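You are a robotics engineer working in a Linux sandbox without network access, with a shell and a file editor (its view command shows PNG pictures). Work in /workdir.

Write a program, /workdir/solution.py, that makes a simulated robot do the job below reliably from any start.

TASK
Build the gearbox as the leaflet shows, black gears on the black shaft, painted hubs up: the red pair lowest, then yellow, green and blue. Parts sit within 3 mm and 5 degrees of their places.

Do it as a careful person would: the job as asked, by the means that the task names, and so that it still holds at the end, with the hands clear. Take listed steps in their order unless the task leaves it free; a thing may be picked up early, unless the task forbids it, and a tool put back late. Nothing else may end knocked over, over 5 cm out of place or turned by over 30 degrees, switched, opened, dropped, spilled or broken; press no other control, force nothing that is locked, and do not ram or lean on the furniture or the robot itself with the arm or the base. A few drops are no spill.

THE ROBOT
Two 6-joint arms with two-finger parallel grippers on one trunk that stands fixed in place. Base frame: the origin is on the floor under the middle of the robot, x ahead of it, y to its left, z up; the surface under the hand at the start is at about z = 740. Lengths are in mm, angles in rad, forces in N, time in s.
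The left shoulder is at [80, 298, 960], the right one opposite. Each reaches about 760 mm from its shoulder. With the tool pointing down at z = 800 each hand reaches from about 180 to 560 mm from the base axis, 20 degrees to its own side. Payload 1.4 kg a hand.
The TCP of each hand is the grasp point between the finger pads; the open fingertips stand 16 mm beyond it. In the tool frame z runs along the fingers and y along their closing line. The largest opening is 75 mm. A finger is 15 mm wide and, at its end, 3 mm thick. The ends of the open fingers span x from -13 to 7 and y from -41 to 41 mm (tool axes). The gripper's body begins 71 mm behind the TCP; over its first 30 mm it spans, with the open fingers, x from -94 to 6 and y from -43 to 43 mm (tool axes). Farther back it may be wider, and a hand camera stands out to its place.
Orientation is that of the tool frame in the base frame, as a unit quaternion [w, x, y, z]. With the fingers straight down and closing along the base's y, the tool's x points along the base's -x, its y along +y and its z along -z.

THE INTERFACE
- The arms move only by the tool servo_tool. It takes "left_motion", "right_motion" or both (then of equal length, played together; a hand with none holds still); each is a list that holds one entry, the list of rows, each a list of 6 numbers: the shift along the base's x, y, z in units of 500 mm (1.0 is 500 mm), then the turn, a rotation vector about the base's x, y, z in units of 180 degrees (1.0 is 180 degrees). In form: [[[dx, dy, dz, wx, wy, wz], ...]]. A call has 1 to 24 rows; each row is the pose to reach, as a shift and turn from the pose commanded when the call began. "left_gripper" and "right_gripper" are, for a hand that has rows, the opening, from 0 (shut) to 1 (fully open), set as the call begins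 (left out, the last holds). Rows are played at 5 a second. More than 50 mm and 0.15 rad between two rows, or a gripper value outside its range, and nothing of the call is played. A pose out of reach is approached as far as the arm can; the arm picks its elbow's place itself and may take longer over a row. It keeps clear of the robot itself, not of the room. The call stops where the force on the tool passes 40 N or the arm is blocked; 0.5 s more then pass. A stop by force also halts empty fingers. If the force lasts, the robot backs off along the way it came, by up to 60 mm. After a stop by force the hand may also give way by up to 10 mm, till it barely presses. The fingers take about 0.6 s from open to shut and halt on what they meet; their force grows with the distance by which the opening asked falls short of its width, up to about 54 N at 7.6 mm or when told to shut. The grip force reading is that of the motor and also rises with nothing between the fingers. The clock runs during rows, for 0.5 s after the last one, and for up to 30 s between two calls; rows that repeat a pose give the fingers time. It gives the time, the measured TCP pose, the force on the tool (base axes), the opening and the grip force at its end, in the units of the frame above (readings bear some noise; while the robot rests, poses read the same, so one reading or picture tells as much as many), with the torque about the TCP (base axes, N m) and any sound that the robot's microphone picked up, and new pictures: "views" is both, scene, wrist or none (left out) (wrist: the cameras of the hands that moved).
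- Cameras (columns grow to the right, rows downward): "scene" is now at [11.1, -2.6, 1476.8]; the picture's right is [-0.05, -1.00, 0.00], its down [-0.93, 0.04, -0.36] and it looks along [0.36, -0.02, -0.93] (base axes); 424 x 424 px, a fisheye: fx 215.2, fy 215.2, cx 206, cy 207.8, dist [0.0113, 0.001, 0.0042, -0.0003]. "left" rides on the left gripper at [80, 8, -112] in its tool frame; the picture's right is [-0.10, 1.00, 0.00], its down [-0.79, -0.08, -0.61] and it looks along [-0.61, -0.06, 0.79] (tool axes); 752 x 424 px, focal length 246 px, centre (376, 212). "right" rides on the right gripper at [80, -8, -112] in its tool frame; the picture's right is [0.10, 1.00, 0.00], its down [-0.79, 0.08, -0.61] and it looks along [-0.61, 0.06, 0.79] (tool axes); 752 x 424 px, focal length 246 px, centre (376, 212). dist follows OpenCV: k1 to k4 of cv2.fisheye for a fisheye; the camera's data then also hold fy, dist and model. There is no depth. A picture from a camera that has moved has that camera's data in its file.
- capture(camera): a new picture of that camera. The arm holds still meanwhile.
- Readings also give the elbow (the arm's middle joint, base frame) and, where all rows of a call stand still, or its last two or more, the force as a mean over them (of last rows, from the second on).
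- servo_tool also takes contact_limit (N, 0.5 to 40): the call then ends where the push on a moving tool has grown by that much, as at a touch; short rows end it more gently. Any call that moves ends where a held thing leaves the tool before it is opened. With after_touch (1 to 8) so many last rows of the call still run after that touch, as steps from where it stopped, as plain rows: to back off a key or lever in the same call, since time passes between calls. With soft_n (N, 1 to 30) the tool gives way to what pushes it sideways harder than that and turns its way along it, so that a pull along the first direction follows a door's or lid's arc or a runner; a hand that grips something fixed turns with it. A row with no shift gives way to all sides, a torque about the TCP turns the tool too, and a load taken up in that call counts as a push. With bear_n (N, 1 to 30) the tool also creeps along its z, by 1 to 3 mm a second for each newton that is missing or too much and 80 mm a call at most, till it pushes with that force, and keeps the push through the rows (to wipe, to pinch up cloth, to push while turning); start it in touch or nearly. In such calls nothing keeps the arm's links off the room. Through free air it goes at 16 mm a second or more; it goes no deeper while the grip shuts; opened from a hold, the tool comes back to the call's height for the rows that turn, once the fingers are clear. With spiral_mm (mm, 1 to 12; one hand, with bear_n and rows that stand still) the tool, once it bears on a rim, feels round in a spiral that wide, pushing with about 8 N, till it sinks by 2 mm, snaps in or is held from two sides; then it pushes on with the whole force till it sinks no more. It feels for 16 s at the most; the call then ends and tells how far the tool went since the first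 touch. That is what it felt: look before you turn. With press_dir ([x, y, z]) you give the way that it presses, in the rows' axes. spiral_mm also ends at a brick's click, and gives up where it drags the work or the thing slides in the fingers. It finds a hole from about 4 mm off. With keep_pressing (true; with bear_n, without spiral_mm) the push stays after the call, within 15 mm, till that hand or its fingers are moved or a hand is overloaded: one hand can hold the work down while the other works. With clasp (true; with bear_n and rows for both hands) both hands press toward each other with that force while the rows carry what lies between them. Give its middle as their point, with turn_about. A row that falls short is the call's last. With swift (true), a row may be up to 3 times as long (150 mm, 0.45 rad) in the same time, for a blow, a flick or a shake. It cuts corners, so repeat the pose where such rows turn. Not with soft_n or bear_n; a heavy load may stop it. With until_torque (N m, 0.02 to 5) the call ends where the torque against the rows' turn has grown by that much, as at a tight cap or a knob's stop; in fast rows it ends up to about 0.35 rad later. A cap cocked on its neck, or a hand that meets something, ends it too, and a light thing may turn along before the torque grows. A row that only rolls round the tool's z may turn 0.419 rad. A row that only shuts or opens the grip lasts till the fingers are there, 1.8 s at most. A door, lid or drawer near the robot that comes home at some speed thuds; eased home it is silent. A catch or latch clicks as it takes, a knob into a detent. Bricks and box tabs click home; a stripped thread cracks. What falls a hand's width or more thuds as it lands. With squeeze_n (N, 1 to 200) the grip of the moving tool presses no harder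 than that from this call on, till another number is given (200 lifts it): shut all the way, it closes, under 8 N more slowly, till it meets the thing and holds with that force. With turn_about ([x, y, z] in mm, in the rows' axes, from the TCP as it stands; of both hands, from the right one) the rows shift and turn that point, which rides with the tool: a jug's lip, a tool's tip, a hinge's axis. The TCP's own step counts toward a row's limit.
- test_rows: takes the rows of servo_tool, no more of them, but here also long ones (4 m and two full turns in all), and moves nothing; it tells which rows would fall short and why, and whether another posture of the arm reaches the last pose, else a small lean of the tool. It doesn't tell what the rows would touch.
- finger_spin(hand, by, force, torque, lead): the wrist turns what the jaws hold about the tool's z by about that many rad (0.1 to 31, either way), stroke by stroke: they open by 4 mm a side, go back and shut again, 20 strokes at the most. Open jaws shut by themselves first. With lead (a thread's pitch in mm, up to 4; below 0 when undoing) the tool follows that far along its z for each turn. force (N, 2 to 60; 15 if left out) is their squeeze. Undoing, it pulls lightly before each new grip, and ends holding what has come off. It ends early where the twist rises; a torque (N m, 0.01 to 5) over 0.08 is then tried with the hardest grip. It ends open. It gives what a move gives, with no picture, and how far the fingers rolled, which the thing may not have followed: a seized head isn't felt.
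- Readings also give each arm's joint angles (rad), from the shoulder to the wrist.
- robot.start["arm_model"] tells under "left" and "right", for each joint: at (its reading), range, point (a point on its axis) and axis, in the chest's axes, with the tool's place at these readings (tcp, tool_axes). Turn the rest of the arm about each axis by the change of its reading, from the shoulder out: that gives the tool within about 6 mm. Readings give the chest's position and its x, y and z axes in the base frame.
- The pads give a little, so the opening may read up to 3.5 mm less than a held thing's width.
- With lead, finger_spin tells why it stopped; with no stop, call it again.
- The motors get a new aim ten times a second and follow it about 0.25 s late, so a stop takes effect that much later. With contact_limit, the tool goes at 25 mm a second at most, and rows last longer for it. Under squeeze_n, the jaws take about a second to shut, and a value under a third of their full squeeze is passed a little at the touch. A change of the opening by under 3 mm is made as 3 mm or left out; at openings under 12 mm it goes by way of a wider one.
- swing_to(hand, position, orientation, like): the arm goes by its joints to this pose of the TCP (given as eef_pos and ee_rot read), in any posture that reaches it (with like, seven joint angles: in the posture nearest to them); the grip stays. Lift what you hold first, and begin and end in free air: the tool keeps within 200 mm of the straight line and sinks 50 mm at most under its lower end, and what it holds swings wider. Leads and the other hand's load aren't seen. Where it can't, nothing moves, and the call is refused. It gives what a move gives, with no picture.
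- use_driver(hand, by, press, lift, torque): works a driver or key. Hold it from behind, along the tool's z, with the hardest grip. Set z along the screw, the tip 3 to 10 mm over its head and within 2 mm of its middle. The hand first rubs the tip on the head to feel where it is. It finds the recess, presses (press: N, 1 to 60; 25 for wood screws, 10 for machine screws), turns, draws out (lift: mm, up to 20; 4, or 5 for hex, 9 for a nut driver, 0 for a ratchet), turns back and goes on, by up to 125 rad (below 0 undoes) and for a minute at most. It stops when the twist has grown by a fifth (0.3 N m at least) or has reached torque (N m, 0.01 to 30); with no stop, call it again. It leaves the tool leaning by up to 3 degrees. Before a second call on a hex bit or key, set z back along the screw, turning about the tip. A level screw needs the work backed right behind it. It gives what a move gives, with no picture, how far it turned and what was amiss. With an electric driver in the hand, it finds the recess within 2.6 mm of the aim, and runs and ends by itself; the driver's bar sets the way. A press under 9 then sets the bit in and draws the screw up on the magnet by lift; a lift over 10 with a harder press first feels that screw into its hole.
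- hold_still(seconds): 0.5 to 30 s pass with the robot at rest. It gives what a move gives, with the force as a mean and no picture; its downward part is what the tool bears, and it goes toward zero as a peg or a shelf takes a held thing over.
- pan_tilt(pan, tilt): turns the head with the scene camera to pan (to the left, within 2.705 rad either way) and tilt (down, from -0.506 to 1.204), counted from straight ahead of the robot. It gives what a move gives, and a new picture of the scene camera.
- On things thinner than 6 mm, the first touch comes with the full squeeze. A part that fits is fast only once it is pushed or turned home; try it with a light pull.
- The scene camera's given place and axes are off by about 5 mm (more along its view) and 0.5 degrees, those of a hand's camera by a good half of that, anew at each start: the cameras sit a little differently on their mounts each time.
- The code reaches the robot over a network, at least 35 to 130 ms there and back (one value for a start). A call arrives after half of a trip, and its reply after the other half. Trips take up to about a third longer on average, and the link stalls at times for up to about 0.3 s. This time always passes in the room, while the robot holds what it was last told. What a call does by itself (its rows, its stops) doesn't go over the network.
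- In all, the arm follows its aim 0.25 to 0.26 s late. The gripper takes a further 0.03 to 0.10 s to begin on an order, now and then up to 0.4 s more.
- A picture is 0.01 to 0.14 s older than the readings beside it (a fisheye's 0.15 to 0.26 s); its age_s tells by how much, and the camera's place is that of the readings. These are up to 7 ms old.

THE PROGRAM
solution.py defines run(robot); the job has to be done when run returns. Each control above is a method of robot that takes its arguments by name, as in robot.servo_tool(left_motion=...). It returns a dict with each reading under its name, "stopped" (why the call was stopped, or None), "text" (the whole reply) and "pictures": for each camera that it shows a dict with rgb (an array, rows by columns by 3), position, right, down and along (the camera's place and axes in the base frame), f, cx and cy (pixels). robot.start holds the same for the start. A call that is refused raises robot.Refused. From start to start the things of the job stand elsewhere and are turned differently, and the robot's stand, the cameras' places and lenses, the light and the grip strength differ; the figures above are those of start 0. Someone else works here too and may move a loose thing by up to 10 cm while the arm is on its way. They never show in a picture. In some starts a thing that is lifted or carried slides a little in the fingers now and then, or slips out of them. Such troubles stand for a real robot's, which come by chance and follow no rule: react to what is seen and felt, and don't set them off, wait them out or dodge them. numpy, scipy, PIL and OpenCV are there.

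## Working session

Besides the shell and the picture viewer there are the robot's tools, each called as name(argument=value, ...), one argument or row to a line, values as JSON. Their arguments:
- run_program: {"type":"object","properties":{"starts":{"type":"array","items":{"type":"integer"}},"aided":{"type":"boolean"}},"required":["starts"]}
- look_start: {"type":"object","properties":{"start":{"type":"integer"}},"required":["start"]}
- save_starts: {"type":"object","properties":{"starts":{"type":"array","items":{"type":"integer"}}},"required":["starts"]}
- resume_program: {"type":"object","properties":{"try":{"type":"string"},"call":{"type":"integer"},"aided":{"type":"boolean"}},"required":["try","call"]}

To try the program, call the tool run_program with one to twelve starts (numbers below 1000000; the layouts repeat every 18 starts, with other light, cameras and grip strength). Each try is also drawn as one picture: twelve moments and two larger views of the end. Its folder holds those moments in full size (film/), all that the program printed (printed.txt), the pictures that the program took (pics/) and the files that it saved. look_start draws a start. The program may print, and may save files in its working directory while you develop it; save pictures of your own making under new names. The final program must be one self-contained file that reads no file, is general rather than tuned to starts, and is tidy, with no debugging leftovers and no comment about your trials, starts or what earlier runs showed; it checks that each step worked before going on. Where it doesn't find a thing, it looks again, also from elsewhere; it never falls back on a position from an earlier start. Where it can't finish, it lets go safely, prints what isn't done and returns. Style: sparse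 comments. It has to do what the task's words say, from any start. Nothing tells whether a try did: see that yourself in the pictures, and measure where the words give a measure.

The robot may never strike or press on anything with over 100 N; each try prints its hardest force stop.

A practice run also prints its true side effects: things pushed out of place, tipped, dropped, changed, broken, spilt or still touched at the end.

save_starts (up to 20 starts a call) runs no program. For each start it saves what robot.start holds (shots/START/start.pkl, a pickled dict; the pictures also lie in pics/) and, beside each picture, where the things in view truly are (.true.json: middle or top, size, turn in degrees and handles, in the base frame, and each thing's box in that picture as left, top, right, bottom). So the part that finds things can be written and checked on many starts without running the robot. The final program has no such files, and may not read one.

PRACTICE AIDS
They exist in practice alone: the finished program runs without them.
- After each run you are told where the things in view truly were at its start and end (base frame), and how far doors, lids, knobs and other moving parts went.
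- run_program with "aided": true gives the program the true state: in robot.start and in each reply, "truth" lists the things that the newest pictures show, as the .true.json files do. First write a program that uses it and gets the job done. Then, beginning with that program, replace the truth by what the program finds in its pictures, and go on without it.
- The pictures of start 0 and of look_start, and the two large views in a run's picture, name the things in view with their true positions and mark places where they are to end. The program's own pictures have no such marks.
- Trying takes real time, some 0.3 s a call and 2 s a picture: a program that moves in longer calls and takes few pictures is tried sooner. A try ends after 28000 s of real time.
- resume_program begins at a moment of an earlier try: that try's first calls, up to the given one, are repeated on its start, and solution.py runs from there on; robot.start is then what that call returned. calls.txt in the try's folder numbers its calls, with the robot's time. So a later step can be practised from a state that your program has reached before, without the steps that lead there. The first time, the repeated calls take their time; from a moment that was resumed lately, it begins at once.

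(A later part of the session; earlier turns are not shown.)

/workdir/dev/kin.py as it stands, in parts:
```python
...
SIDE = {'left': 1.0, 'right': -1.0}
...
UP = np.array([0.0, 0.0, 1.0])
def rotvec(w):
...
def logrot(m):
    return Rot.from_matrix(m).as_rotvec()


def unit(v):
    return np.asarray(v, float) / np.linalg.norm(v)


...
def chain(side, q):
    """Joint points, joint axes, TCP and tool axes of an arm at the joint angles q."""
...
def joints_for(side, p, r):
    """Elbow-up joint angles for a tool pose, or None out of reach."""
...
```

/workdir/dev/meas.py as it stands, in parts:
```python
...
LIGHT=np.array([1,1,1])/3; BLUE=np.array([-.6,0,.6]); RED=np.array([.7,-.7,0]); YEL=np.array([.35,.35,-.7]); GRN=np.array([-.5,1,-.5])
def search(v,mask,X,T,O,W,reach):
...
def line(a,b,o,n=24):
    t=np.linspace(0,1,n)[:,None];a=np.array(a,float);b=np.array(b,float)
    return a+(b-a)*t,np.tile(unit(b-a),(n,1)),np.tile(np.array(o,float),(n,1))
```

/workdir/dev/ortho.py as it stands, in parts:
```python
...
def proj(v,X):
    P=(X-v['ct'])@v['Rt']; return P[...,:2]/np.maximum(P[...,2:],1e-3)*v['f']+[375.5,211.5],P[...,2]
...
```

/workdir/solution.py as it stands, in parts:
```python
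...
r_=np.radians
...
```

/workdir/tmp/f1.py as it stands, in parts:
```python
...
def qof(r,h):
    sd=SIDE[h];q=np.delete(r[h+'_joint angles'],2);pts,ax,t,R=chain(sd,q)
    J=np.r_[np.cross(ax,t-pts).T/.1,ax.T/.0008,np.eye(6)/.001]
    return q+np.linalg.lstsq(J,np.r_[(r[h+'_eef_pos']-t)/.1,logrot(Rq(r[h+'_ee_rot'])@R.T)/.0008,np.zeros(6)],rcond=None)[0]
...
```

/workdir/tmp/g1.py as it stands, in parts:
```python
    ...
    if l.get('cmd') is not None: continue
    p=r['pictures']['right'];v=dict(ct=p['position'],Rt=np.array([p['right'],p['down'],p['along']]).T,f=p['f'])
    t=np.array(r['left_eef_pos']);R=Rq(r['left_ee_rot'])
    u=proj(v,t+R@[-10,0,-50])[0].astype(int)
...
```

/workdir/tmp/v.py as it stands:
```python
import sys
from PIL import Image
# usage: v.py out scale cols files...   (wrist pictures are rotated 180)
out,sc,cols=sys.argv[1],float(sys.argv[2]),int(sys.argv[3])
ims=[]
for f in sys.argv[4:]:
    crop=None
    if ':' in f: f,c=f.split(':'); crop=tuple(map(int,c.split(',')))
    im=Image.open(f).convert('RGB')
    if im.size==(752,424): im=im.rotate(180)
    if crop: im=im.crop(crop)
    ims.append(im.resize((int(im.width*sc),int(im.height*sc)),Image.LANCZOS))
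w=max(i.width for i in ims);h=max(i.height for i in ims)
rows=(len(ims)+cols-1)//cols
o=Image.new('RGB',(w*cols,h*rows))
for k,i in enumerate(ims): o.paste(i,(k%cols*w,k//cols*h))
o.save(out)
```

View /workdir/tmp/a.png

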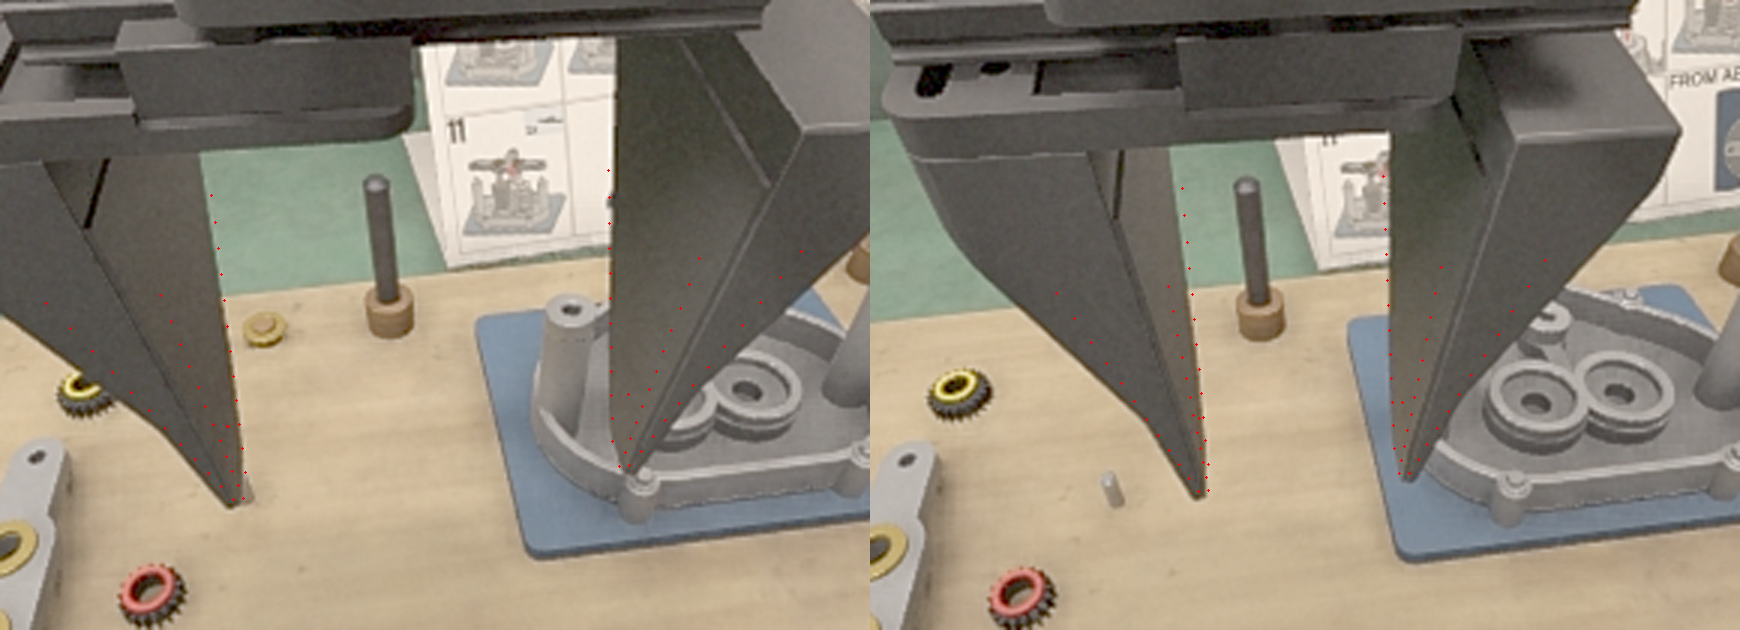

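```bash
cd /workdir; cat > tmp/g3.py <<'E'
import sys; sys.path.insert(0,'dev')
from meas import *
np.set_printoptions(suppress=True,precision=2,linewidth=160)
def mount(sd):
    al=unit([-.6095,-.0605*sd,.7905]);rt=unit([-.098*sd,.995,0]);rt=unit(rt-al*(rt@al));return np.array([80,7.9*sd,-111.8]),np.array([rt,np.cross(al,rt),al]).T
V=[]
for s in range(18):
    d=pickle.load(open(f'shots/{s}/start.pkl','rb'))
    for k,h in enumerate(SIDE): V.append(dict(m=2*s+k,h=h,rgb=d['pictures'][h]['rgb'],f=d['pictures'][h]['f'],w=37.5))
log=pickle.load(open('runs/005_start0/log.pkl','rb'))
for l in log[2:7]+log[8:13]:
    h=l['h'];p=l['r']['pictures'][h];V.append(dict(m=int(h=='right'),h=h,rgb=p['rgb'],f=p['f'],w=l['r'][h+'_gripper_width']/2))
print(sorted({v['f'] for v in V}))
def model(g,w):
    out=[]
    for a,b,o,n in(([g[0],g[1],13],[g[2],g[3],-22],[-1,-1,0],14),([g[4],g[5],14],[g[6],g[7],-3],[0,1,0],8),([g[6],g[8],-8],[g[9],g[10],-38],[0,1,0],12),([g[4],.9,g[11]],[g[4],1.3,g[11]],[1,0,1],2)):
        for s in(1,-1):
            X,T,O=line(a,b,o,n);out.append(((X+[0,w,0])*[1,s,1],T*[1,s,1],O*[1,s,1]))
    return [np.concatenate(x) for x in zip(*out)]
g=np.array([-2,0,-32,0,6.5,2.3,6.5,4.5,5.5,6.5,16,16.]);g0=g.copy();M=np.zeros((36,6))
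def setcam(v,m):
    c,R=mount(SIDE[v['h']]);v['ct']=c+m[:3];v['Rt']=rotvec(m[3:]/100)@R
zero=np.zeros((424,752),np.uint8)
from scipy.sparse import lil_matrix
for rc in (9,6,4,2,1.5,1.5):
    obs=[]
    for v in V:
        setcam(v,M[v['m']]);X,T,O=model(g,v['w']);ok,uv,n=search(v,zero,X,T,O,-LIGHT,rc)
        if v['w']<15: ok[:28]=False
        obs.append((v,ok,uv[ok],n[ok]))
    def res(x):
        out=[];mod={}
        for v,ok,uv,n in obs:
            if v['w'] not in mod: mod[v['w']]=model(x[:12],v['w'])[0]
            setcam(v,x[12:].reshape(36,6)[v['m']]);out.append(np.sum((proj(v,mod[v['w']][ok])[0]-uv)*n,1))
        return np.r_[np.concatenate(out),(x[12:].reshape(36,6)/[2,2,2,.4,.4,.4]).ravel()*.2,(x[:12]-g0)*.03]
    N=sum(o[1].sum() for o in obs);S=lil_matrix((N+228,228));S[:N,:12]=1;k=0
    for v,ok,_,_ in obs: S[k:k+ok.sum(),12+6*v['m']:18+6*v['m']]=1;k+=ok.sum()
    for i in range(216): S[N+i,12+i]=1
    for i in range(12): S[N+216+i,i]=1
    r=least_squares(res,np.r_[g,M.ravel()],loss='soft_l1',f_scale=max(.3,rc/5),jac_sparsity=S,max_nfev=25,x_scale='jac');g=r.x[:12];M=r.x[12:].reshape(36,6)
    print(g,np.median(abs(r.fun[:N])))
print(M[:8]);print(M[::2].mean(0),M[1::2].mean(0),M.std(0))
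E
python3 tmp/g3.py
```

```text
[246.3]
[ -5.84  -0.5  -37.82   0.77   5.99   2.65   7.34   4.81   4.91   7.27  16.76  14.87] 0.26308572987896245
[ -6.69  -0.41 -37.66   0.99   6.45   2.39   7.21   4.89   5.01   7.63  16.45  14.42] 0.20982329679034661
[ -6.32  -0.44 -37.29   1.01   6.64   2.18   6.91   5.09   5.18   7.67  16.29  13.82] 0.18381719254032317
[ -6.49  -0.36 -37.33   1.05   6.32   2.39   6.81   5.18   5.16   7.6   16.36  14.22] 0.15889608087213117
[ -6.69  -0.29 -37.29   1.06   6.25   2.45   6.68   5.25   5.23   7.43  16.5   14.13] 0.1368729783442435
[ -7.06  -0.24 -37.57   1.09   6.13   2.6    6.52   5.44   5.48   7.34  16.7   14.57] 0.12977967576358784
[[-2.85 -0.59  0.27 -0.12 -0.04 -0.28]
 [ 0.49  1.58 -2.81 -0.08  0.42  0.37]
 [-0.06 -1.06 -0.04  0.28 -0.16 -0.43]
 [ 3.22  1.08 -2.68 -0.17  0.69  0.01]
 [ 3.68  1.61 -3.32 -0.31 -0.58  0.08]
 [-4.76  2.41  6.39  0.44  0.59  0.26]
 [ 0.69  1.    2.65 -0.1   0.58 -0.27]
 [ 3.56  1.11 -4.17  0.2   0.66  0.14]]
[ 0.45  0.42 -0.29 -0.04 -0.13 -0.13] [-0.39  0.61  0.51  0.24  0.13  0.15] [2.43 1.52 3.31 0.26 0.41 0.38]
```

```bash
cd /workdir; python3 tmp/v.py tmp/a.png 0.5 4 $(for s in 1 2 3 4 5 6 9 10 11 12 13 16; do echo shots/$s/pics/000_left.png; done) $(for s in 1 4 11 16; do echo shots/$s/pics/000_right.png; done)
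```

```text
(no output)
```

View /workdir/tmp/a.png

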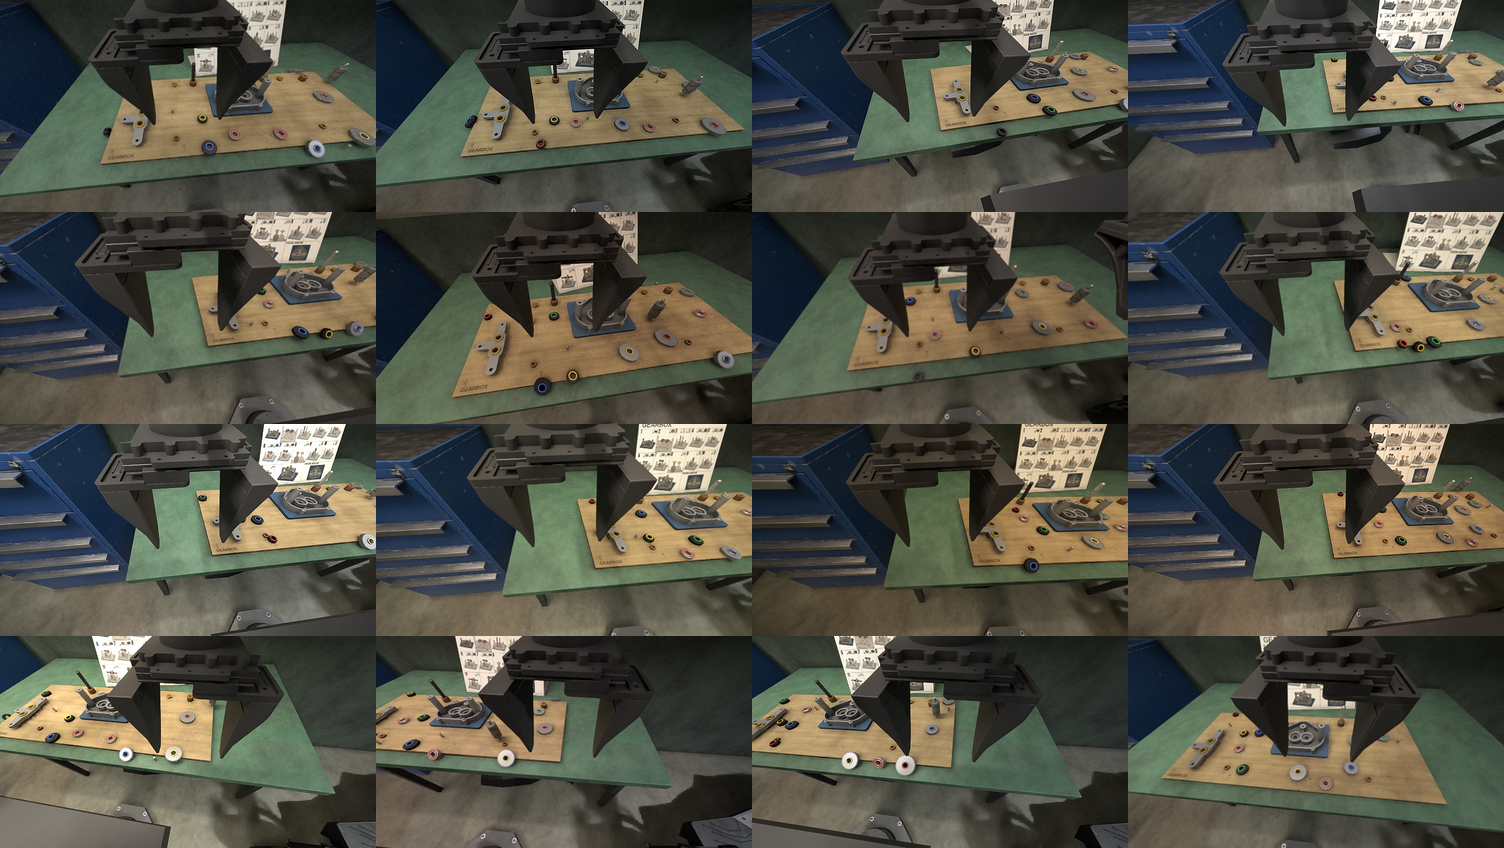

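```bash
cd /workdir; cat > dev/vision.py <<'E'
import cv2
import numpy as np
from kin import *

# The board frame: origin on the board midway between the bearing seats, x away from the robot, z up.
TABLE = -14.0
BOARD = (-180.0, 150.0, 420.0)
BASE = (-66.0, 93.0, 102.0, 9.2)
SEAT_Y, SEAT_FLOOR, SEAT_TOP = 21.0, 23.5, 30.0
PILLAR_Y, PILLAR_TOP = 74.0, 89.8
BOSS_X, BOSS_TOP = 49.8, 34.2
RIM_TOP = 33.4
RIM = [(-51.5, 0), (-51.5, 40), (-48, 54), (-36, 72), (-20, 82), (0, 86), (20, 82), (37, 70), (55, 47), (72, 24), (81, 8)]
HOLDER_X, HOLDER_Y, HOLDER_TOP, PEG_Y = 105.0, 150.0, 21.0, 225.0

LIGHT = np.array([1, 1, 1]) / 3
BLUE = np.array([-0.6, 0, 0.6])
RED = np.array([0.7, -0.7, 0])
YELLOW = np.array([0.35, 0.35, -0.7])
GREEN = np.array([-0.5, 1, -0.5])
ANY = np.zeros(3)


def across(axis):
    """Two unit vectors at right angles to the axis and to each other."""
    a = unit(np.cross([0, 1, 0] if abs(axis[1]) < 0.8 else [1, 0, 0], axis))
    return a, np.cross(axis, a)


def edges(x, tangent, outward, tint):
    """Edge samples: place, tangent, outward direction, and the colour that is stronger on the inner side."""
    return np.stack(np.broadcast_arrays(x, tangent, outward, tint), 1).astype(float)


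def segment(a, b, outward, tint, n):
    a, b = np.array(a, float), np.array(b, float)
    return edges(a + (b - a) * np.linspace(0, 1, n)[:, None], unit(b - a), outward, tint)


def circle(centre, radius, tint, n=32, axis=UP):
    a, b = across(axis)
    t = np.arange(n)[:, None] * 2 * np.pi / n
    out = a * np.cos(t) + b * np.sin(t)
    return edges(centre + radius * out, np.cross(axis, out), out, tint)


def flanks(foot, axis, radius, low, high, eye, tint, n):
    """The two outlines of a cylinder as seen from the eye."""
    to = eye - foot
    to = to - axis * (to @ axis)
    c = min(radius / np.linalg.norm(to), 0.9)
    outs = [unit(to) * c + s * np.cross(axis, unit(to)) * np.sqrt(1 - c * c) for s in (1, -1)]
    return np.concatenate([segment(foot + radius * o + low * axis, foot + radius * o + high * axis, o, tint, n) for o in outs])


def hidden(x, eye, solids):
    """Which points lie behind one of the cylinders (foot, axis, radius, height)."""
    out = np.zeros(len(x), bool)
    ray = eye - x
    length = np.linalg.norm(ray, axis=1)
    ray = ray / length[:, None]
    for foot, axis, radius, height in solids:
        d = x - foot
        dz, rz = d @ axis, ray @ axis + 1e-9
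        a, b, c = 1 - rz * rz + 1e-9, np.sum(d * ray, 1) - dz * rz, np.sum(d * d, 1) - dz * dz - radius ** 2
        root = np.sqrt(np.maximum(b * b - a * c, 0))
        t0, t1 = -dz / rz, (height - dz) / rz
        near = np.maximum(np.maximum((-b - root) / a, np.minimum(t0, t1)), 1.0)
        out |= np.minimum(np.minimum((-b + root) / a, np.maximum(t0, t1)), length) > near + 0.3
    return out


def finger_edges(width):
    lines = [([-7.0, -0.24, 13], [-37.6, 1.1, -22], [-1, -1, 0], 14), ([6.1, 2.6, 14], [6.5, 5.4, -3], [0, 1, 0], 8),
             ([6.5, 5.5, -8], [7.3, 16.7, -38], [0, 1, 0], 12)]
    one = np.concatenate([segment(a, b, out, -LIGHT, n) for a, b, out, n in lines])
    one[:, 0, 1] += width / 2
    other = one.copy()
    other[:, :3, 1] *= -1
    return np.concatenate([one, other])


# Slices of a finger along the tool's z: z, back edge, front edge, thickness.
FINGER = np.array([[15.5, -4, 6.3, 2.6], [-6, -23.5, 6.6, 5.5], [-38, -53, 7.3, 17], [-47, -68, 7.3, 22], [-55, -94, 7.3, 23],
                   [-71, -94, 7.3, 23]])


def hand_hulls(width):
    hulls = []
    for s in (1, -1):
        for a, b in zip(FINGER, FINGER[1:]):
            hulls.append([[x, s * (width / 2 + y), z] for z, back, front, thick in (a, b) for x in (back, front) for y in (0, thick)])
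    hulls.append([[x, y, z] for x in (-94, 10) for y in (-48, 48) for z in (-57, -100)])
    return np.array(hulls, float)


class View:
    """A picture and the pose of its camera in the board frame."""

    def __init__(self, pic, eye, axes):
        self.img = pic['rgb'].astype(np.float32)
        self.f, self.mid, self.dist = pic['f'], np.array([pic['cx'], pic['cy']]) - 0.5, pic.get('dist')
        self.eye, self.axes = eye, axes
        self.blind = np.zeros(self.img.shape[:2], np.uint8)

    def project(self, x):
        p = (x - self.eye) @ self.axes
        if self.dist is None:
            return np.clip(p[..., :2] / np.maximum(p[..., 2:], 5) * self.f + self.mid, -9e3, 9e3)
        r = np.linalg.norm(p[..., :2], axis=-1, keepdims=True) + 1e-9
        t = np.arctan2(r, p[..., 2:])
        return p[..., :2] / r * t * np.polyval([*self.dist[::-1], 1], t * t) * self.f + self.mid

    def rays(self, uv):
        d = (uv - self.mid) / self.f
        return np.concatenate([d, np.ones_like(d[..., :1])], -1) @ self.axes.T

    def sample(self, img, uv):
        flat = np.asarray(uv, np.float32).reshape(-1, 2)
        n = len(flat)
        flat = np.concatenate([flat, np.zeros((1024 - n % 1024, 2), np.float32)]).reshape(-1, 1024, 2)
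        got = cv2.remap(img, flat, None, cv2.INTER_LINEAR)
        return got.reshape(-1, *img.shape[2:])[:n].reshape(*np.shape(uv)[:-1], *img.shape[2:])

    def shows(self, x):
        uv = np.rint(self.project(x)).astype(int)
        h, w = self.blind.shape
        inside = (uv[..., 0] > 2) & (uv[..., 0] < w - 3) & (uv[..., 1] > 2) & (uv[..., 1] < h - 3)
        return inside & (self.blind[np.clip(uv[..., 1], 0, h - 1), np.clip(uv[..., 0], 0, w - 1)] == 0)

    def cover(self, hulls, grow):
        mask = np.zeros_like(self.blind)
        for hull in hulls:
            cv2.fillConvexPoly(mask, cv2.convexHull(np.rint(self.project(hull)).astype(np.int32)), 1)
        self.blind |= cv2.dilate(mask, cv2.getStructuringElement(cv2.MORPH_ELLIPSE, (2 * grow + 1,) * 2))

    def normals(self, e):
        uv = self.project(e[:, 0])
        t = self.project(e[:, 0] + 0.1 * e[:, 1]) - uv
        t /= np.linalg.norm(t, axis=1, keepdims=True) + 1e-12
        n = t[:, ::-1] * [1, -1]
        return uv, t, n * np.sign(np.sum(n * (self.project(e[:, 0] + 0.1 * e[:, 2]) - uv), 1, keepdims=True))

    @staticmethod
    def contrast(step, tint):
        """How well colour steps (inner less outer side) agree with the edges' tints."""
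        return np.where(tint.any(-1), np.sum(step * tint, -1), np.linalg.norm(step, axis=-1) / 1.7)

    def match(self, e, reach):
        """For each sample the nearest fitting edge in the picture: found, pixel, normal."""
        uv, t, n = self.normals(e)
        s = np.arange(-reach - 1, reach + 1.01, 0.5)
        line = uv[:, None] + s[:, None] * n[:, None]
        profile = sum(self.sample(self.img, line + k * t[:, None]) for k in (-1, 0, 1)) / 3
        g = self.contrast(profile[:, :-2] - profile[:, 2:], e[:, None, 3])
        s, mid = s[2:-2], g[:, 1:-1]
        peak = (mid >= g[:, :-2]) & (mid >= g[:, 2:]) & (mid > 3.5)
        k = np.argmax(peak * np.sqrt(np.abs(mid)) * np.exp(-0.5 * (s / reach) ** 2), 1)
        i = np.arange(len(e))
        a, b, c = g[i, k], g[i, k + 1], g[i, k + 2]
        found = peak[i, k]
        return found, uv + (found * (s[k] + 0.25 * (a - c) / np.minimum(a - 2 * b + c, -1e-6)))[:, None] * n, n


def fit_edges(state, x, prior, reaches):
    """Fits parameters x with prior information matrix `prior` about zero.

    state(x) sets the model up and gives (view, edge samples, usable) triples.
    Returns x, the pictures' information matrix and the share of samples that lie on an edge.
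    """
    x = np.array(x, float)
    info, share = np.zeros((len(x), len(x))), 0.0
    for reach in reaches:
        found, total = [], 0
        for view, e, usable in state(x):
            usable = usable()
            ok, uv, n = view.match(e, reach)
            found.append((ok & usable, uv, n))
            total += usable.sum()

        def misfit(y):
            return np.concatenate([np.sum((view.project(e[:, 0]) - uv) * n, 1)[ok] for (view, e, _), (ok, uv, n) in zip(state(y), found)])

        r = misfit(x)
        if len(r) < 6:
            return x, np.zeros_like(info), 0.0
        jac = np.array([misfit(x + 1e-4 * d) - r for d in np.eye(len(x))]).T / 1e-4
        step = np.zeros(len(x))
        for scale in np.maximum(0.35, reach * np.array([0.6, 0.4, 0.3, 0.2, 0.2])):
            w = 1 / (1 + ((r + jac @ step) / scale) ** 2) ** 2 / (2 * scale) ** 2
            info = jac.T @ (jac * w[:, None])
            step = -np.linalg.solve(info + prior, jac.T @ (w * r) + prior @ x)
        x += step
        share = np.sum(np.abs(r + jac @ step) < 0.7) / total
    state(x)
    return x, info, share


def rectangle_edges(x0, x1, y, low, high, eye, tint, trim, step):
    out = []
    for a, b, o in (([x0, -y], [x0, y], [-1, 0]), ([x1, -y], [x1, y], [1, 0]), ([x0, y], [x1, y], [0, 1]), ([x0, -y], [x1, -y], [0, -1])):
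        d = unit(np.subtract(b, a)) * trim
        facing = (eye[:2] - a) @ o / (eye[2] - high) * (high - low)
        levels = [(low, tint), (high, LIGHT)] if facing > 3 else [(low if facing > 0 else high, tint)]
        for z, t in levels:
            out.append(segment([*(a + d), z], [*(b - d), z], [*o, 0], t, int(np.linalg.norm(np.subtract(b, a)) / step)))
    return np.concatenate(out)


def board_edges(eye):
    out = [rectangle_edges(*BOARD, TABLE, 0, eye, RED, 4, 7), rectangle_edges(*BASE[:3], 0, BASE[3], eye, BLUE, 9, 4),
           circle([BOSS_X, 0, BOSS_TOP], 12, LIGHT, 20), circle([BOSS_X, 0, BOSS_TOP], 3.9, -LIGHT, 10),
           segment([-53.55, -36, RIM_TOP], [-53.55, 36, RIM_TOP], [-1, 0, 0], LIGHT, 16),
           segment([-49.2, -36, RIM_TOP], [-49.2, 36, RIM_TOP], [1, 0, 0], LIGHT, 16)]
    for s in (1, -1):
        seat = circle([0, s * SEAT_Y, SEAT_TOP + 0.2], 23.4, LIGHT, 40)
        out += [seat[s * seat[:, 0, 1] > 2], circle([0, s * PILLAR_Y, PILLAR_TOP], 10.95, LIGHT, 24),
                circle([0, s * PILLAR_Y, PILLAR_TOP], 3.9, -LIGHT, 12), circle([0, s * SEAT_Y, SEAT_TOP - 0.2], 17.8, -LIGHT, 30),
                circle([0, s * SEAT_Y, SEAT_FLOOR], 7.3, -LIGHT, 14),
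                flanks(np.array([0, s * PILLAR_Y, 0]), UP, 11, 38, PILLAR_TOP - 3, eye, ANY, 12),
                circle([HOLDER_X, s * HOLDER_Y, HOLDER_TOP], 14.1, ANY, 12),
                flanks(np.array([HOLDER_X, s * HOLDER_Y, 0]), UP, 14, 3, HOLDER_TOP - 3, eye, -LIGHT, 5)]
        for x, y in ((-52, 50), (58.1, 47.8)):
            boss = circle([x, s * y, 32.8], 7.45, LIGHT, 14)
            out.append(boss[boss[:, 2] @ unit([x, s * y * 0.6, 0]) > 0.1])
    return np.concatenate(out)


def fixture_solids():
    """The housing, the holders and the pegs as upright cylinders."""
    rows = [(BOSS_X, 0, 11.6, BOSS_TOP - 0.4), (95, -310, 12, 20)]
    for s in (1, -1):
        rows += [(0, s * PILLAR_Y, 10.6, PILLAR_TOP - 0.4), (HOLDER_X, s * HOLDER_Y, 13.6, HOLDER_TOP - 0.4),
                 (HOLDER_X, s * PEG_Y, 9, 10), (-127, s * PEG_Y, 9, 7), (-52, s * 50, 7, 32.4), (58, s * 48, 7, 32.4)]
    return [(np.array([x, y, 0.0]), UP, r, h) for x, y, r, h in rows]


def housing_hull():
    return np.array([[x * 1.03, s * y * 1.03, z] for x, y in RIM for s in (1, -1) for z in (BASE[3], RIM_TOP)])


def behind_housing(view, x):
    """Which points of the base plate and the board the housing's wall hides."""
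    hull = cv2.convexHull(np.rint(view.project(housing_hull())).astype(np.int32))
    mask = cv2.fillConvexPoly(np.zeros_like(view.blind), hull, 255)
    return (view.sample(mask, view.project(x)) > 0) & (x[:, 2] < BASE[3] + 1)


def swing_onto_board(view, e, span):
    """Turns the camera to the orientation within span at which most edge samples meet an edge."""
    uv, _, n = view.normals(e)
    soft = cv2.GaussianBlur(view.img, (0, 0), 2.0)
    gx, gy = (cv2.Sobel(soft, cv2.CV_32F, *d) / 8 for d in ((1, 0), (0, 1)))
    step = np.arange(-span, span + 1e-6, 0.012)
    rays, best = view.rays(uv) @ view.axes, (-1, None)
    for roll in step[::2]:
        turns = np.array([rotvec([a, b, roll]) for a in step for b in step])
        p = rays @ turns
        at = p[..., :2] / p[..., 2:] * view.f + view.mid
        drop = -(view.sample(gx, at) * n[:, :1] + view.sample(gy, at) * n[:, 1:])
        score = np.sum(np.tanh(view.contrast(drop, e[:, 3]) / 4) * (view.sample(view.blind, at) == 0), 1)
        best = max(best, (score.max(), turns[score.argmax()]), key=lambda b: b[0])
    view.axes = view.axes @ best[1]


def locate_camera(view, cov, solids):
    """Corrects the camera's pose by the board's edges. Returns the correction, its information and the share matched."""
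    eye, axes = view.eye, view.axes
    e = board_edges(eye)
    doubt = view.f * np.sqrt(np.trace(cov[3:, 3:]) + np.trace(cov[:3, :3]) / 200 ** 2)

    def usable():
        return view.shows(e[:, 0]) & ~hidden(e[:, 0], view.eye, solids) & ~behind_housing(view, e[:, 0])

    def state(x):
        view.eye, view.axes = eye + x[:3], rotvec(x[3:]) @ axes
        return [(view, e, usable)]

    if doubt > 12:
        swing_onto_board(view, e[usable() & e[:, 3].any(1)], min(doubt / view.f, 0.132))
    reaches = [r for r in (10, 8, 6, 5, 4) if r < 2 * doubt] + [3, 2, 1.5]
    return fit_edges(state, np.r_[0, 0, 0, logrot(view.axes @ axes.T)], np.linalg.inv(cov), reaches)


def find_board(pic):
    """The board frame's origin and turn in the base frame from a picture of the head camera, and the match's quality."""
    view = View(pic, np.array(pic['position']), np.array([pic['right'], pic['down'], pic['along']]).T)
    cell, z = 3.0, 754.0
    xs, ys = np.arange(100, 1000, cell), np.arange(-850, 850, cell)
    top = view.sample(view.img, view.project(np.stack(np.broadcast_arrays(xs[:, None], ys, z), -1)))
    red, green, blue = np.moveaxis(top / (top.sum(-1, keepdims=True) + 30), -1, 0)
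    warm, cold = np.tanh((red - green) * 25), np.clip((blue - red) * 15, 0, 1)
    gx, gy = np.meshgrid(np.arange(-70, 71) * cell, np.arange(-160, 161) * cell, indexing='ij')
    best = (-1, None, 0)
    for turn in np.radians(np.arange(-20, 21, 2.0)):
        x, y = gx * np.cos(turn) + gy * np.sin(turn), gy * np.cos(turn) - gx * np.sin(turn)
        depth = np.minimum(np.minimum(x - BOARD[0], BOARD[1] - x), BOARD[2] - abs(y))
        inner = np.minimum(np.minimum(x - BASE[0], BASE[1] - x), BASE[2] - abs(y))
        border, plate = np.sign(depth) * (abs(depth) < 24), 1.0 * (inner > 0) * (np.hypot(x, y) > 90)
        score = sum(cv2.matchTemplate(np.float32(m), np.float32(k / abs(k).sum()), cv2.TM_CCORR) for m, k in ((warm, border), (cold, plate)))
        i, j = np.unravel_index(score.argmax(), score.shape)
        best = max(best, (score[i, j], np.array([xs[i + 70], ys[j + 160], z]), turn), key=lambda b: b[0])
    return best[1], best[2], best[0]
E
cat > dev/arm.py <<'E'
import numpy as np
from kin import *
from vision import *

# Unknowns of an arm: joint offsets, sag of joints 2 to 4, pose of the arm's foot, pose of the hand on the wrist.
ERROR_SPREAD = np.r_[np.radians([0.8, 0.8, 0.8, 2.5, 2, 2]), np.radians([0.12, 0.15, 0.5]), 12, 12, 8, np.radians([0.6, 0.6, 1.5]),
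                     2, 2, 2, np.radians([1, 1, 1])]
PLAY = np.diag(np.r_[0.5, 0.5, 0.5, np.radians([0.12] * 3)] ** 2)
DEAD_BAND = np.radians([0.08, 0.25, 0.12, 0.55, 0.5, 0.5])


def quat_rot(q):
    return Rot.from_quat([q[1], q[2], q[3], q[0]]).as_matrix()


def pose_gap(a, b):
    return np.r_[a[0] - b[0], logrot(a[1] @ b[1].T)]


class Arm:
    def __init__(self, robot, name, reply):
        self.robot, self.name, self.side = robot, name, SIDE[name]
        self.origin, self.turn = np.zeros(3), np.eye(3)
        self.err, self.cov = np.zeros(len(ERROR_SPREAD)), np.diag(ERROR_SPREAD ** 2)
        self.nudge = np.zeros(6)
        self.read(reply)
        self.aim = self.q.copy()
        pic, tool = reply['pictures'][name], quat_rot(reply[name + '_ee_rot'])
        self.mount = (tool.T @ np.subtract(pic['position'], reply[name + '_eef_pos']),
                      Rot.from_matrix(tool.T @ np.array([pic['right'], pic['down'], pic['along']]).T).as_matrix())

    def read(self, reply):
        """Takes the joint angles from all readings together, as each is rounded."""
        self.reply = reply
        q = np.delete(reply[self.name + '_joint angles'], 2)
        pts, axes, tcp, tool = chain(self.side, q)
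        gap = pose_gap((np.array(reply[self.name + '_eef_pos']), quat_rot(reply[self.name + '_ee_rot'])), (tcp, tool))
        weight = 1 / np.r_[[0.1] * 3, [0.0008] * 3, [0.001] * 6]
        jac = np.r_[np.cross(axes, tcp - pts).T, axes.T, np.eye(6)]
        self.q = q + np.linalg.lstsq(jac * weight[:, None], np.r_[gap, np.zeros(6)] * weight, rcond=None)[0]
        self.width, self.force = reply[self.name + '_gripper_width'], np.array(reply[self.name + '_force'])

    def model(self, q, err):
        """The hand's true pose in the board frame at joint readings q."""
        pts, axes, tcp, tool = chain(self.side, q)
        masses = [((pts[1] + pts[2]) / 2, 12), ((pts[2] + pts[3]) / 2, 9), (pts[4], 4.5), (tcp - tool @ [35, 0, 115], 9)]
        load = [sum(m * np.cross(UP, c - pts[j]) @ axes[j] for c, m in masses[j - 1:]) / 1000 for j in (1, 2, 3)]
        _, _, tcp, tool = chain(self.side, q + err[:6] + np.r_[0, err[6:9] * (np.array(load) - [6, 4, 0.3]), 0, 0])
        foot, pivot = rotvec(err[12:15]), np.array([450, 150 * self.side, 800])
        p = foot @ (tcp + tool @ err[15:18] - pivot) + pivot + err[9:12]
        return self.turn.T @ (p - self.origin), self.turn.T @ foot @ tool @ rotvec(err[18:21])

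    def pose(self, q=None):
        p, r = self.model(self.q if q is None else q, self.err)
        return p + self.nudge[:3], rotvec(self.nudge[3:]) @ r

    def joints(self, p, r):
        """The joint readings at which the hand truly has this pose."""
        aim_p, aim_r = self.turn @ p + self.origin, self.turn @ r
        for _ in range(3):
            q = joints_for(self.side, aim_p, aim_r)
            if q is None:
                return None
            got_p, got_r = self.pose(q)
            aim_p, aim_r = aim_p + self.turn @ (p - got_p), aim_r @ got_r.T @ r
        return joints_for(self.side, aim_p, aim_r)

    def camera(self, p, r):
        return p + r @ self.mount[0], r @ self.mount[1]

    def fit_mount(self, shots):
        """Finds the camera's true place on the hand from the outlines of the open fingers."""
        place, axes = self.mount
        views = [(View(pic, place, axes), finger_edges(width)) for pic, width in shots]

        def state(x):
            for view, _ in views:
                view.eye, view.axes = place + x[:3], rotvec(x[3:]) @ axes
            return [(view, e, lambda e=e: np.ones(len(e), bool)) for view, e in views]

        x, _, share = fit_edges(state, np.zeros(6), np.diag(1 / np.r_[3, 2, 3.5, [0.004] * 3] ** 2), (14, 10, 6, 4, 2, 1.5))
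        self.mount = views[0][0].eye, views[0][0].axes
        return share

    def make_view(self, pic, solids):
        """Places a picture in the board frame, and learns from it how the arm errs."""
        guess = self.model(self.q, self.err)
        eye, axes = self.camera(*guess)
        view = View(pic, *self.mount)
        view.cover(hand_hulls(self.width), 2)
        view.eye, view.axes = eye, axes
        jac = np.array([pose_gap(self.camera(*self.model(self.q, self.err + 0.01 * d)), (eye, axes)) / 0.01 / d.sum()
                        for d in np.diag(ERROR_SPREAD)]).T
        cov = jac @ self.cov @ jac.T + PLAY
        x, info, view.share = locate_camera(view, cov, solids)
        if view.share > 0.45:
            gain = self.cov @ jac.T @ np.linalg.inv(cov)
            self.err = self.err + gain @ x
            self.cov = self.cov - gain @ (cov - np.linalg.inv(np.linalg.inv(cov) + info)) @ gain.T
        else:
            view.eye, view.axes = eye, axes
        tool = view.axes @ self.mount[1].T
        view.hand = view.eye - tool @ self.mount[0], tool
        view.width, view.surprise = self.width, x
        self.nudge = pose_gap(view.hand, self.model(self.q, self.err))
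        return view
E
cat > dev/dbg.py <<'E'
import cv2,numpy as np
def overlay(view,e,ok=None,sc=2,gam=.75):
    im=(255*(np.clip(view.img,0,255)/255)**gam).astype(np.uint8); im[view.blind>0]=im[view.blind>0]*.7+[0,0,40]
    im=cv2.resize(im,None,fx=sc,fy=sc,interpolation=cv2.INTER_CUBIC)
    if len(e):
        f,uv,n=view.match(e,1.5);p=view.project(e[:,0]);good=f&(np.linalg.norm(uv-p,axis=1)<.7)
        for k,u in enumerate(p):
            if ok is None or ok[k]: cv2.circle(im,tuple(np.rint((u+.5)*sc-.5).astype(int).tolist()),1 if sc>2 else 0,(0,255,0) if good[k] else (255,0,255),-1)
    return np.ascontiguousarray(im[::-1,::-1])
def save(f,im): cv2.imwrite(f,im[...,::-1])
E
cat > tmp/t1.py <<'E'
import sys,pickle,time; sys.path.insert(0,'dev')
from arm import *
from dbg import *
np.set_printoptions(suppress=True,precision=2,linewidth=160)
for s in range(18):
    d=pickle.load(open(f'shots/{s}/start.pkl','rb'));o,t,q=find_board(d['pictures']['scene']);print(s,o[:2],np.degrees(t).round(),round(q,2),end='; ')
for run in('runs/004_start0','runs/004_start10'):
  log=pickle.load(open(run+'/log.pkl','rb'));o,t,q=find_board(log[0]['r']['pictures']['scene'])
  for h in SIDE:
    a=Arm(None,h,log[0]['r']);a.origin=o;a.turn=rotvec([0,0,t]);m0=a.mount[0]
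    L=[l['r'] for l in log if h in l['r'].get('pictures',{})]
    print(h,a.fit_mount([(r['pictures'][h],75) for r in L[:3]]),a.mount[0]-m0);S=[]
    for k,r in enumerate(L[1:]):
        a.read(r);t0=time.time();v=a.make_view(r['pictures'][h],fixture_solids());S.append(np.r_[v.surprise[:3],np.degrees(v.surprise[3:]),v.share])
        if k<5: print(S[-1],round(time.time()-t0,2))
        if k==21 and h=='left': e=board_edges(v.eye);save('tmp/a.png',overlay(v,e,v.shows(e[:,0])&~hidden(e[:,0],v.eye,fixture_solids())&~behind_housing(v,e[:,0])))
    S=np.array(S);print('rms',np.sqrt((S[5:]**2).mean(0)),S[:,6].min());print(a.err/ERROR_SPREAD)
E
python3 tmp/t1.py
```

```text
0 [517.  62.] 0.0 0.91; 1 [508. -94.] 0.0 1.2; 2 [523.   5.] 0.0 1.1; 3 [508.  62.] 0.0 1.26; 4 [553.  11.] 0.0 1.33; 5 [532. -43.] 0.0 1.16; 6 [520.  65.] 0.0 1.06; 7 [520. -37.] 0.0 1.37; 8 [517.  59.] 0.0 1.09; 9 [517. -49.] 0.0 1.04; 10 [ 526. -130.] 0.0 1.21; 11 [523. -40.] 0.0 1.1; 12 [517. -91.] 0.0 1.02; 13 [535. -85.] 0.0 0.81; 14 [526.  20.] 0.0 1.06; 15 [529.  11.] 0.0 0.97; 16 [514. -43.] 0.0 1.06; 17 [517.  62.] 0.0 1.09; left 0.9264705882352942 [-2.04  0.26  0.19]
[ 2.8   7.52  0.93  3.94  1.8  -0.19  0.88] 1.24
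[ 1.42 -0.45  1.61 -0.29  0.37  0.09  0.9 ] 0.09
[-1.03 -0.4   0.1  -0.04  0.09 -0.18  0.9 ] 0.05
[-0.68  0.09 -0.21 -0.28  0.22 -0.24  0.96] 0.06
[ 0.34  0.02 -0.58 -0.08  0.04 -0.08  0.95] 0.08
rms [0.46 0.52 0.46 0.13 0.07 0.16 0.91] 0.8389175257731959
[ 0.03  1.12 -0.4   1.55  0.41 -0.06  0.08  0.3   0.06  1.1   0.09 -0.01  0.26 -1.76 -0.19  0.03 -0.15 -1.01 -0.04  0.23  0.05]
right 0.9313725490196079 [ 0.6   0.75 -3.  ]
[-5.    7.99 -4.28  0.25 -2.47 -1.02  0.86] 1.42
[ 0.41  0.05  2.71 -0.38  0.95 -0.45  0.89] 0.11
[ 0.3  -0.05  0.75 -0.02 -0.04 -0.02  0.95] 0.07
[-0.71  1.09 -0.05  0.02  0.15  0.08  0.88] 0.05
[ 1.3  -0.4   0.17 -0.   -0.09 -0.05  0.9 ] 0.06
rms [0.53 0.53 0.4  0.06 0.09 0.15 0.9 ] 0.8582183186951067
[ 0.31  0.57 -0.17 -0.29  0.88  0.64  0.11  0.86  0.24 -0.38  0.34  0.38 -0.13 -1.12  0.15  0.3  -0.09 -0.67 -0.16  0.31  0.52]
left 0.8774509803921569 [ 2.3  -0.01 -2.27]
[11.71 15.39 -0.2   1.34  0.8  -1.21  0.88] 1.11
[ 0.06 -1.2   0.24 -0.08  0.93  0.13  0.97] 0.17
[ 0.66 -0.6   1.73 -0.43 -0.37 -0.17  0.77] 0.11
[-0.09  0.72  0.18 -0.14  0.   -0.09  0.89] 0.06
[-0.72  0.64  0.14  0.09  0.12 -0.1   0.88] 0.05
rms [0.63 0.67 0.4  0.11 0.09 0.18 0.89] 0.7726798748696558
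[-0.51  1.01  0.08  0.33 -0.52 -0.71  0.07  0.34  0.01  0.99  0.95  0.63  0.21 -1.16  0.02  0.6   0.24 -0.29 -0.06  0.52  0.25]
right 0.9264705882352942 [-0.24  1.33 -0.3 ]
[18.25 13.75  1.61 -2.04  5.78  2.66  0.94] 1.62
[-0.32  1.7  -0.46 -0.39  0.42 -0.05  0.9 ] 0.1
[ 0.16 -1.6   0.95 -0.24  0.05  0.11  0.9 ] 0.07
[ 2.27  0.77 -3.86 -0.41  0.23 -0.22  0.91] 0.08
[ 0.74  0.11 -0.68 -0.59  0.07  0.11  0.92] 0.07
rms [0.57 0.8  0.41 0.12 0.08 0.14 0.88] 0.06655290102389079
[ 0.04  0.51 -0.38  2.72  0.66 -0.82  0.32  0.49  1.07  2.75  1.27 -0.24 -0.55 -1.48  0.46  0.66 -0.07  0.96 -0.08  0.41 -0.57]
```

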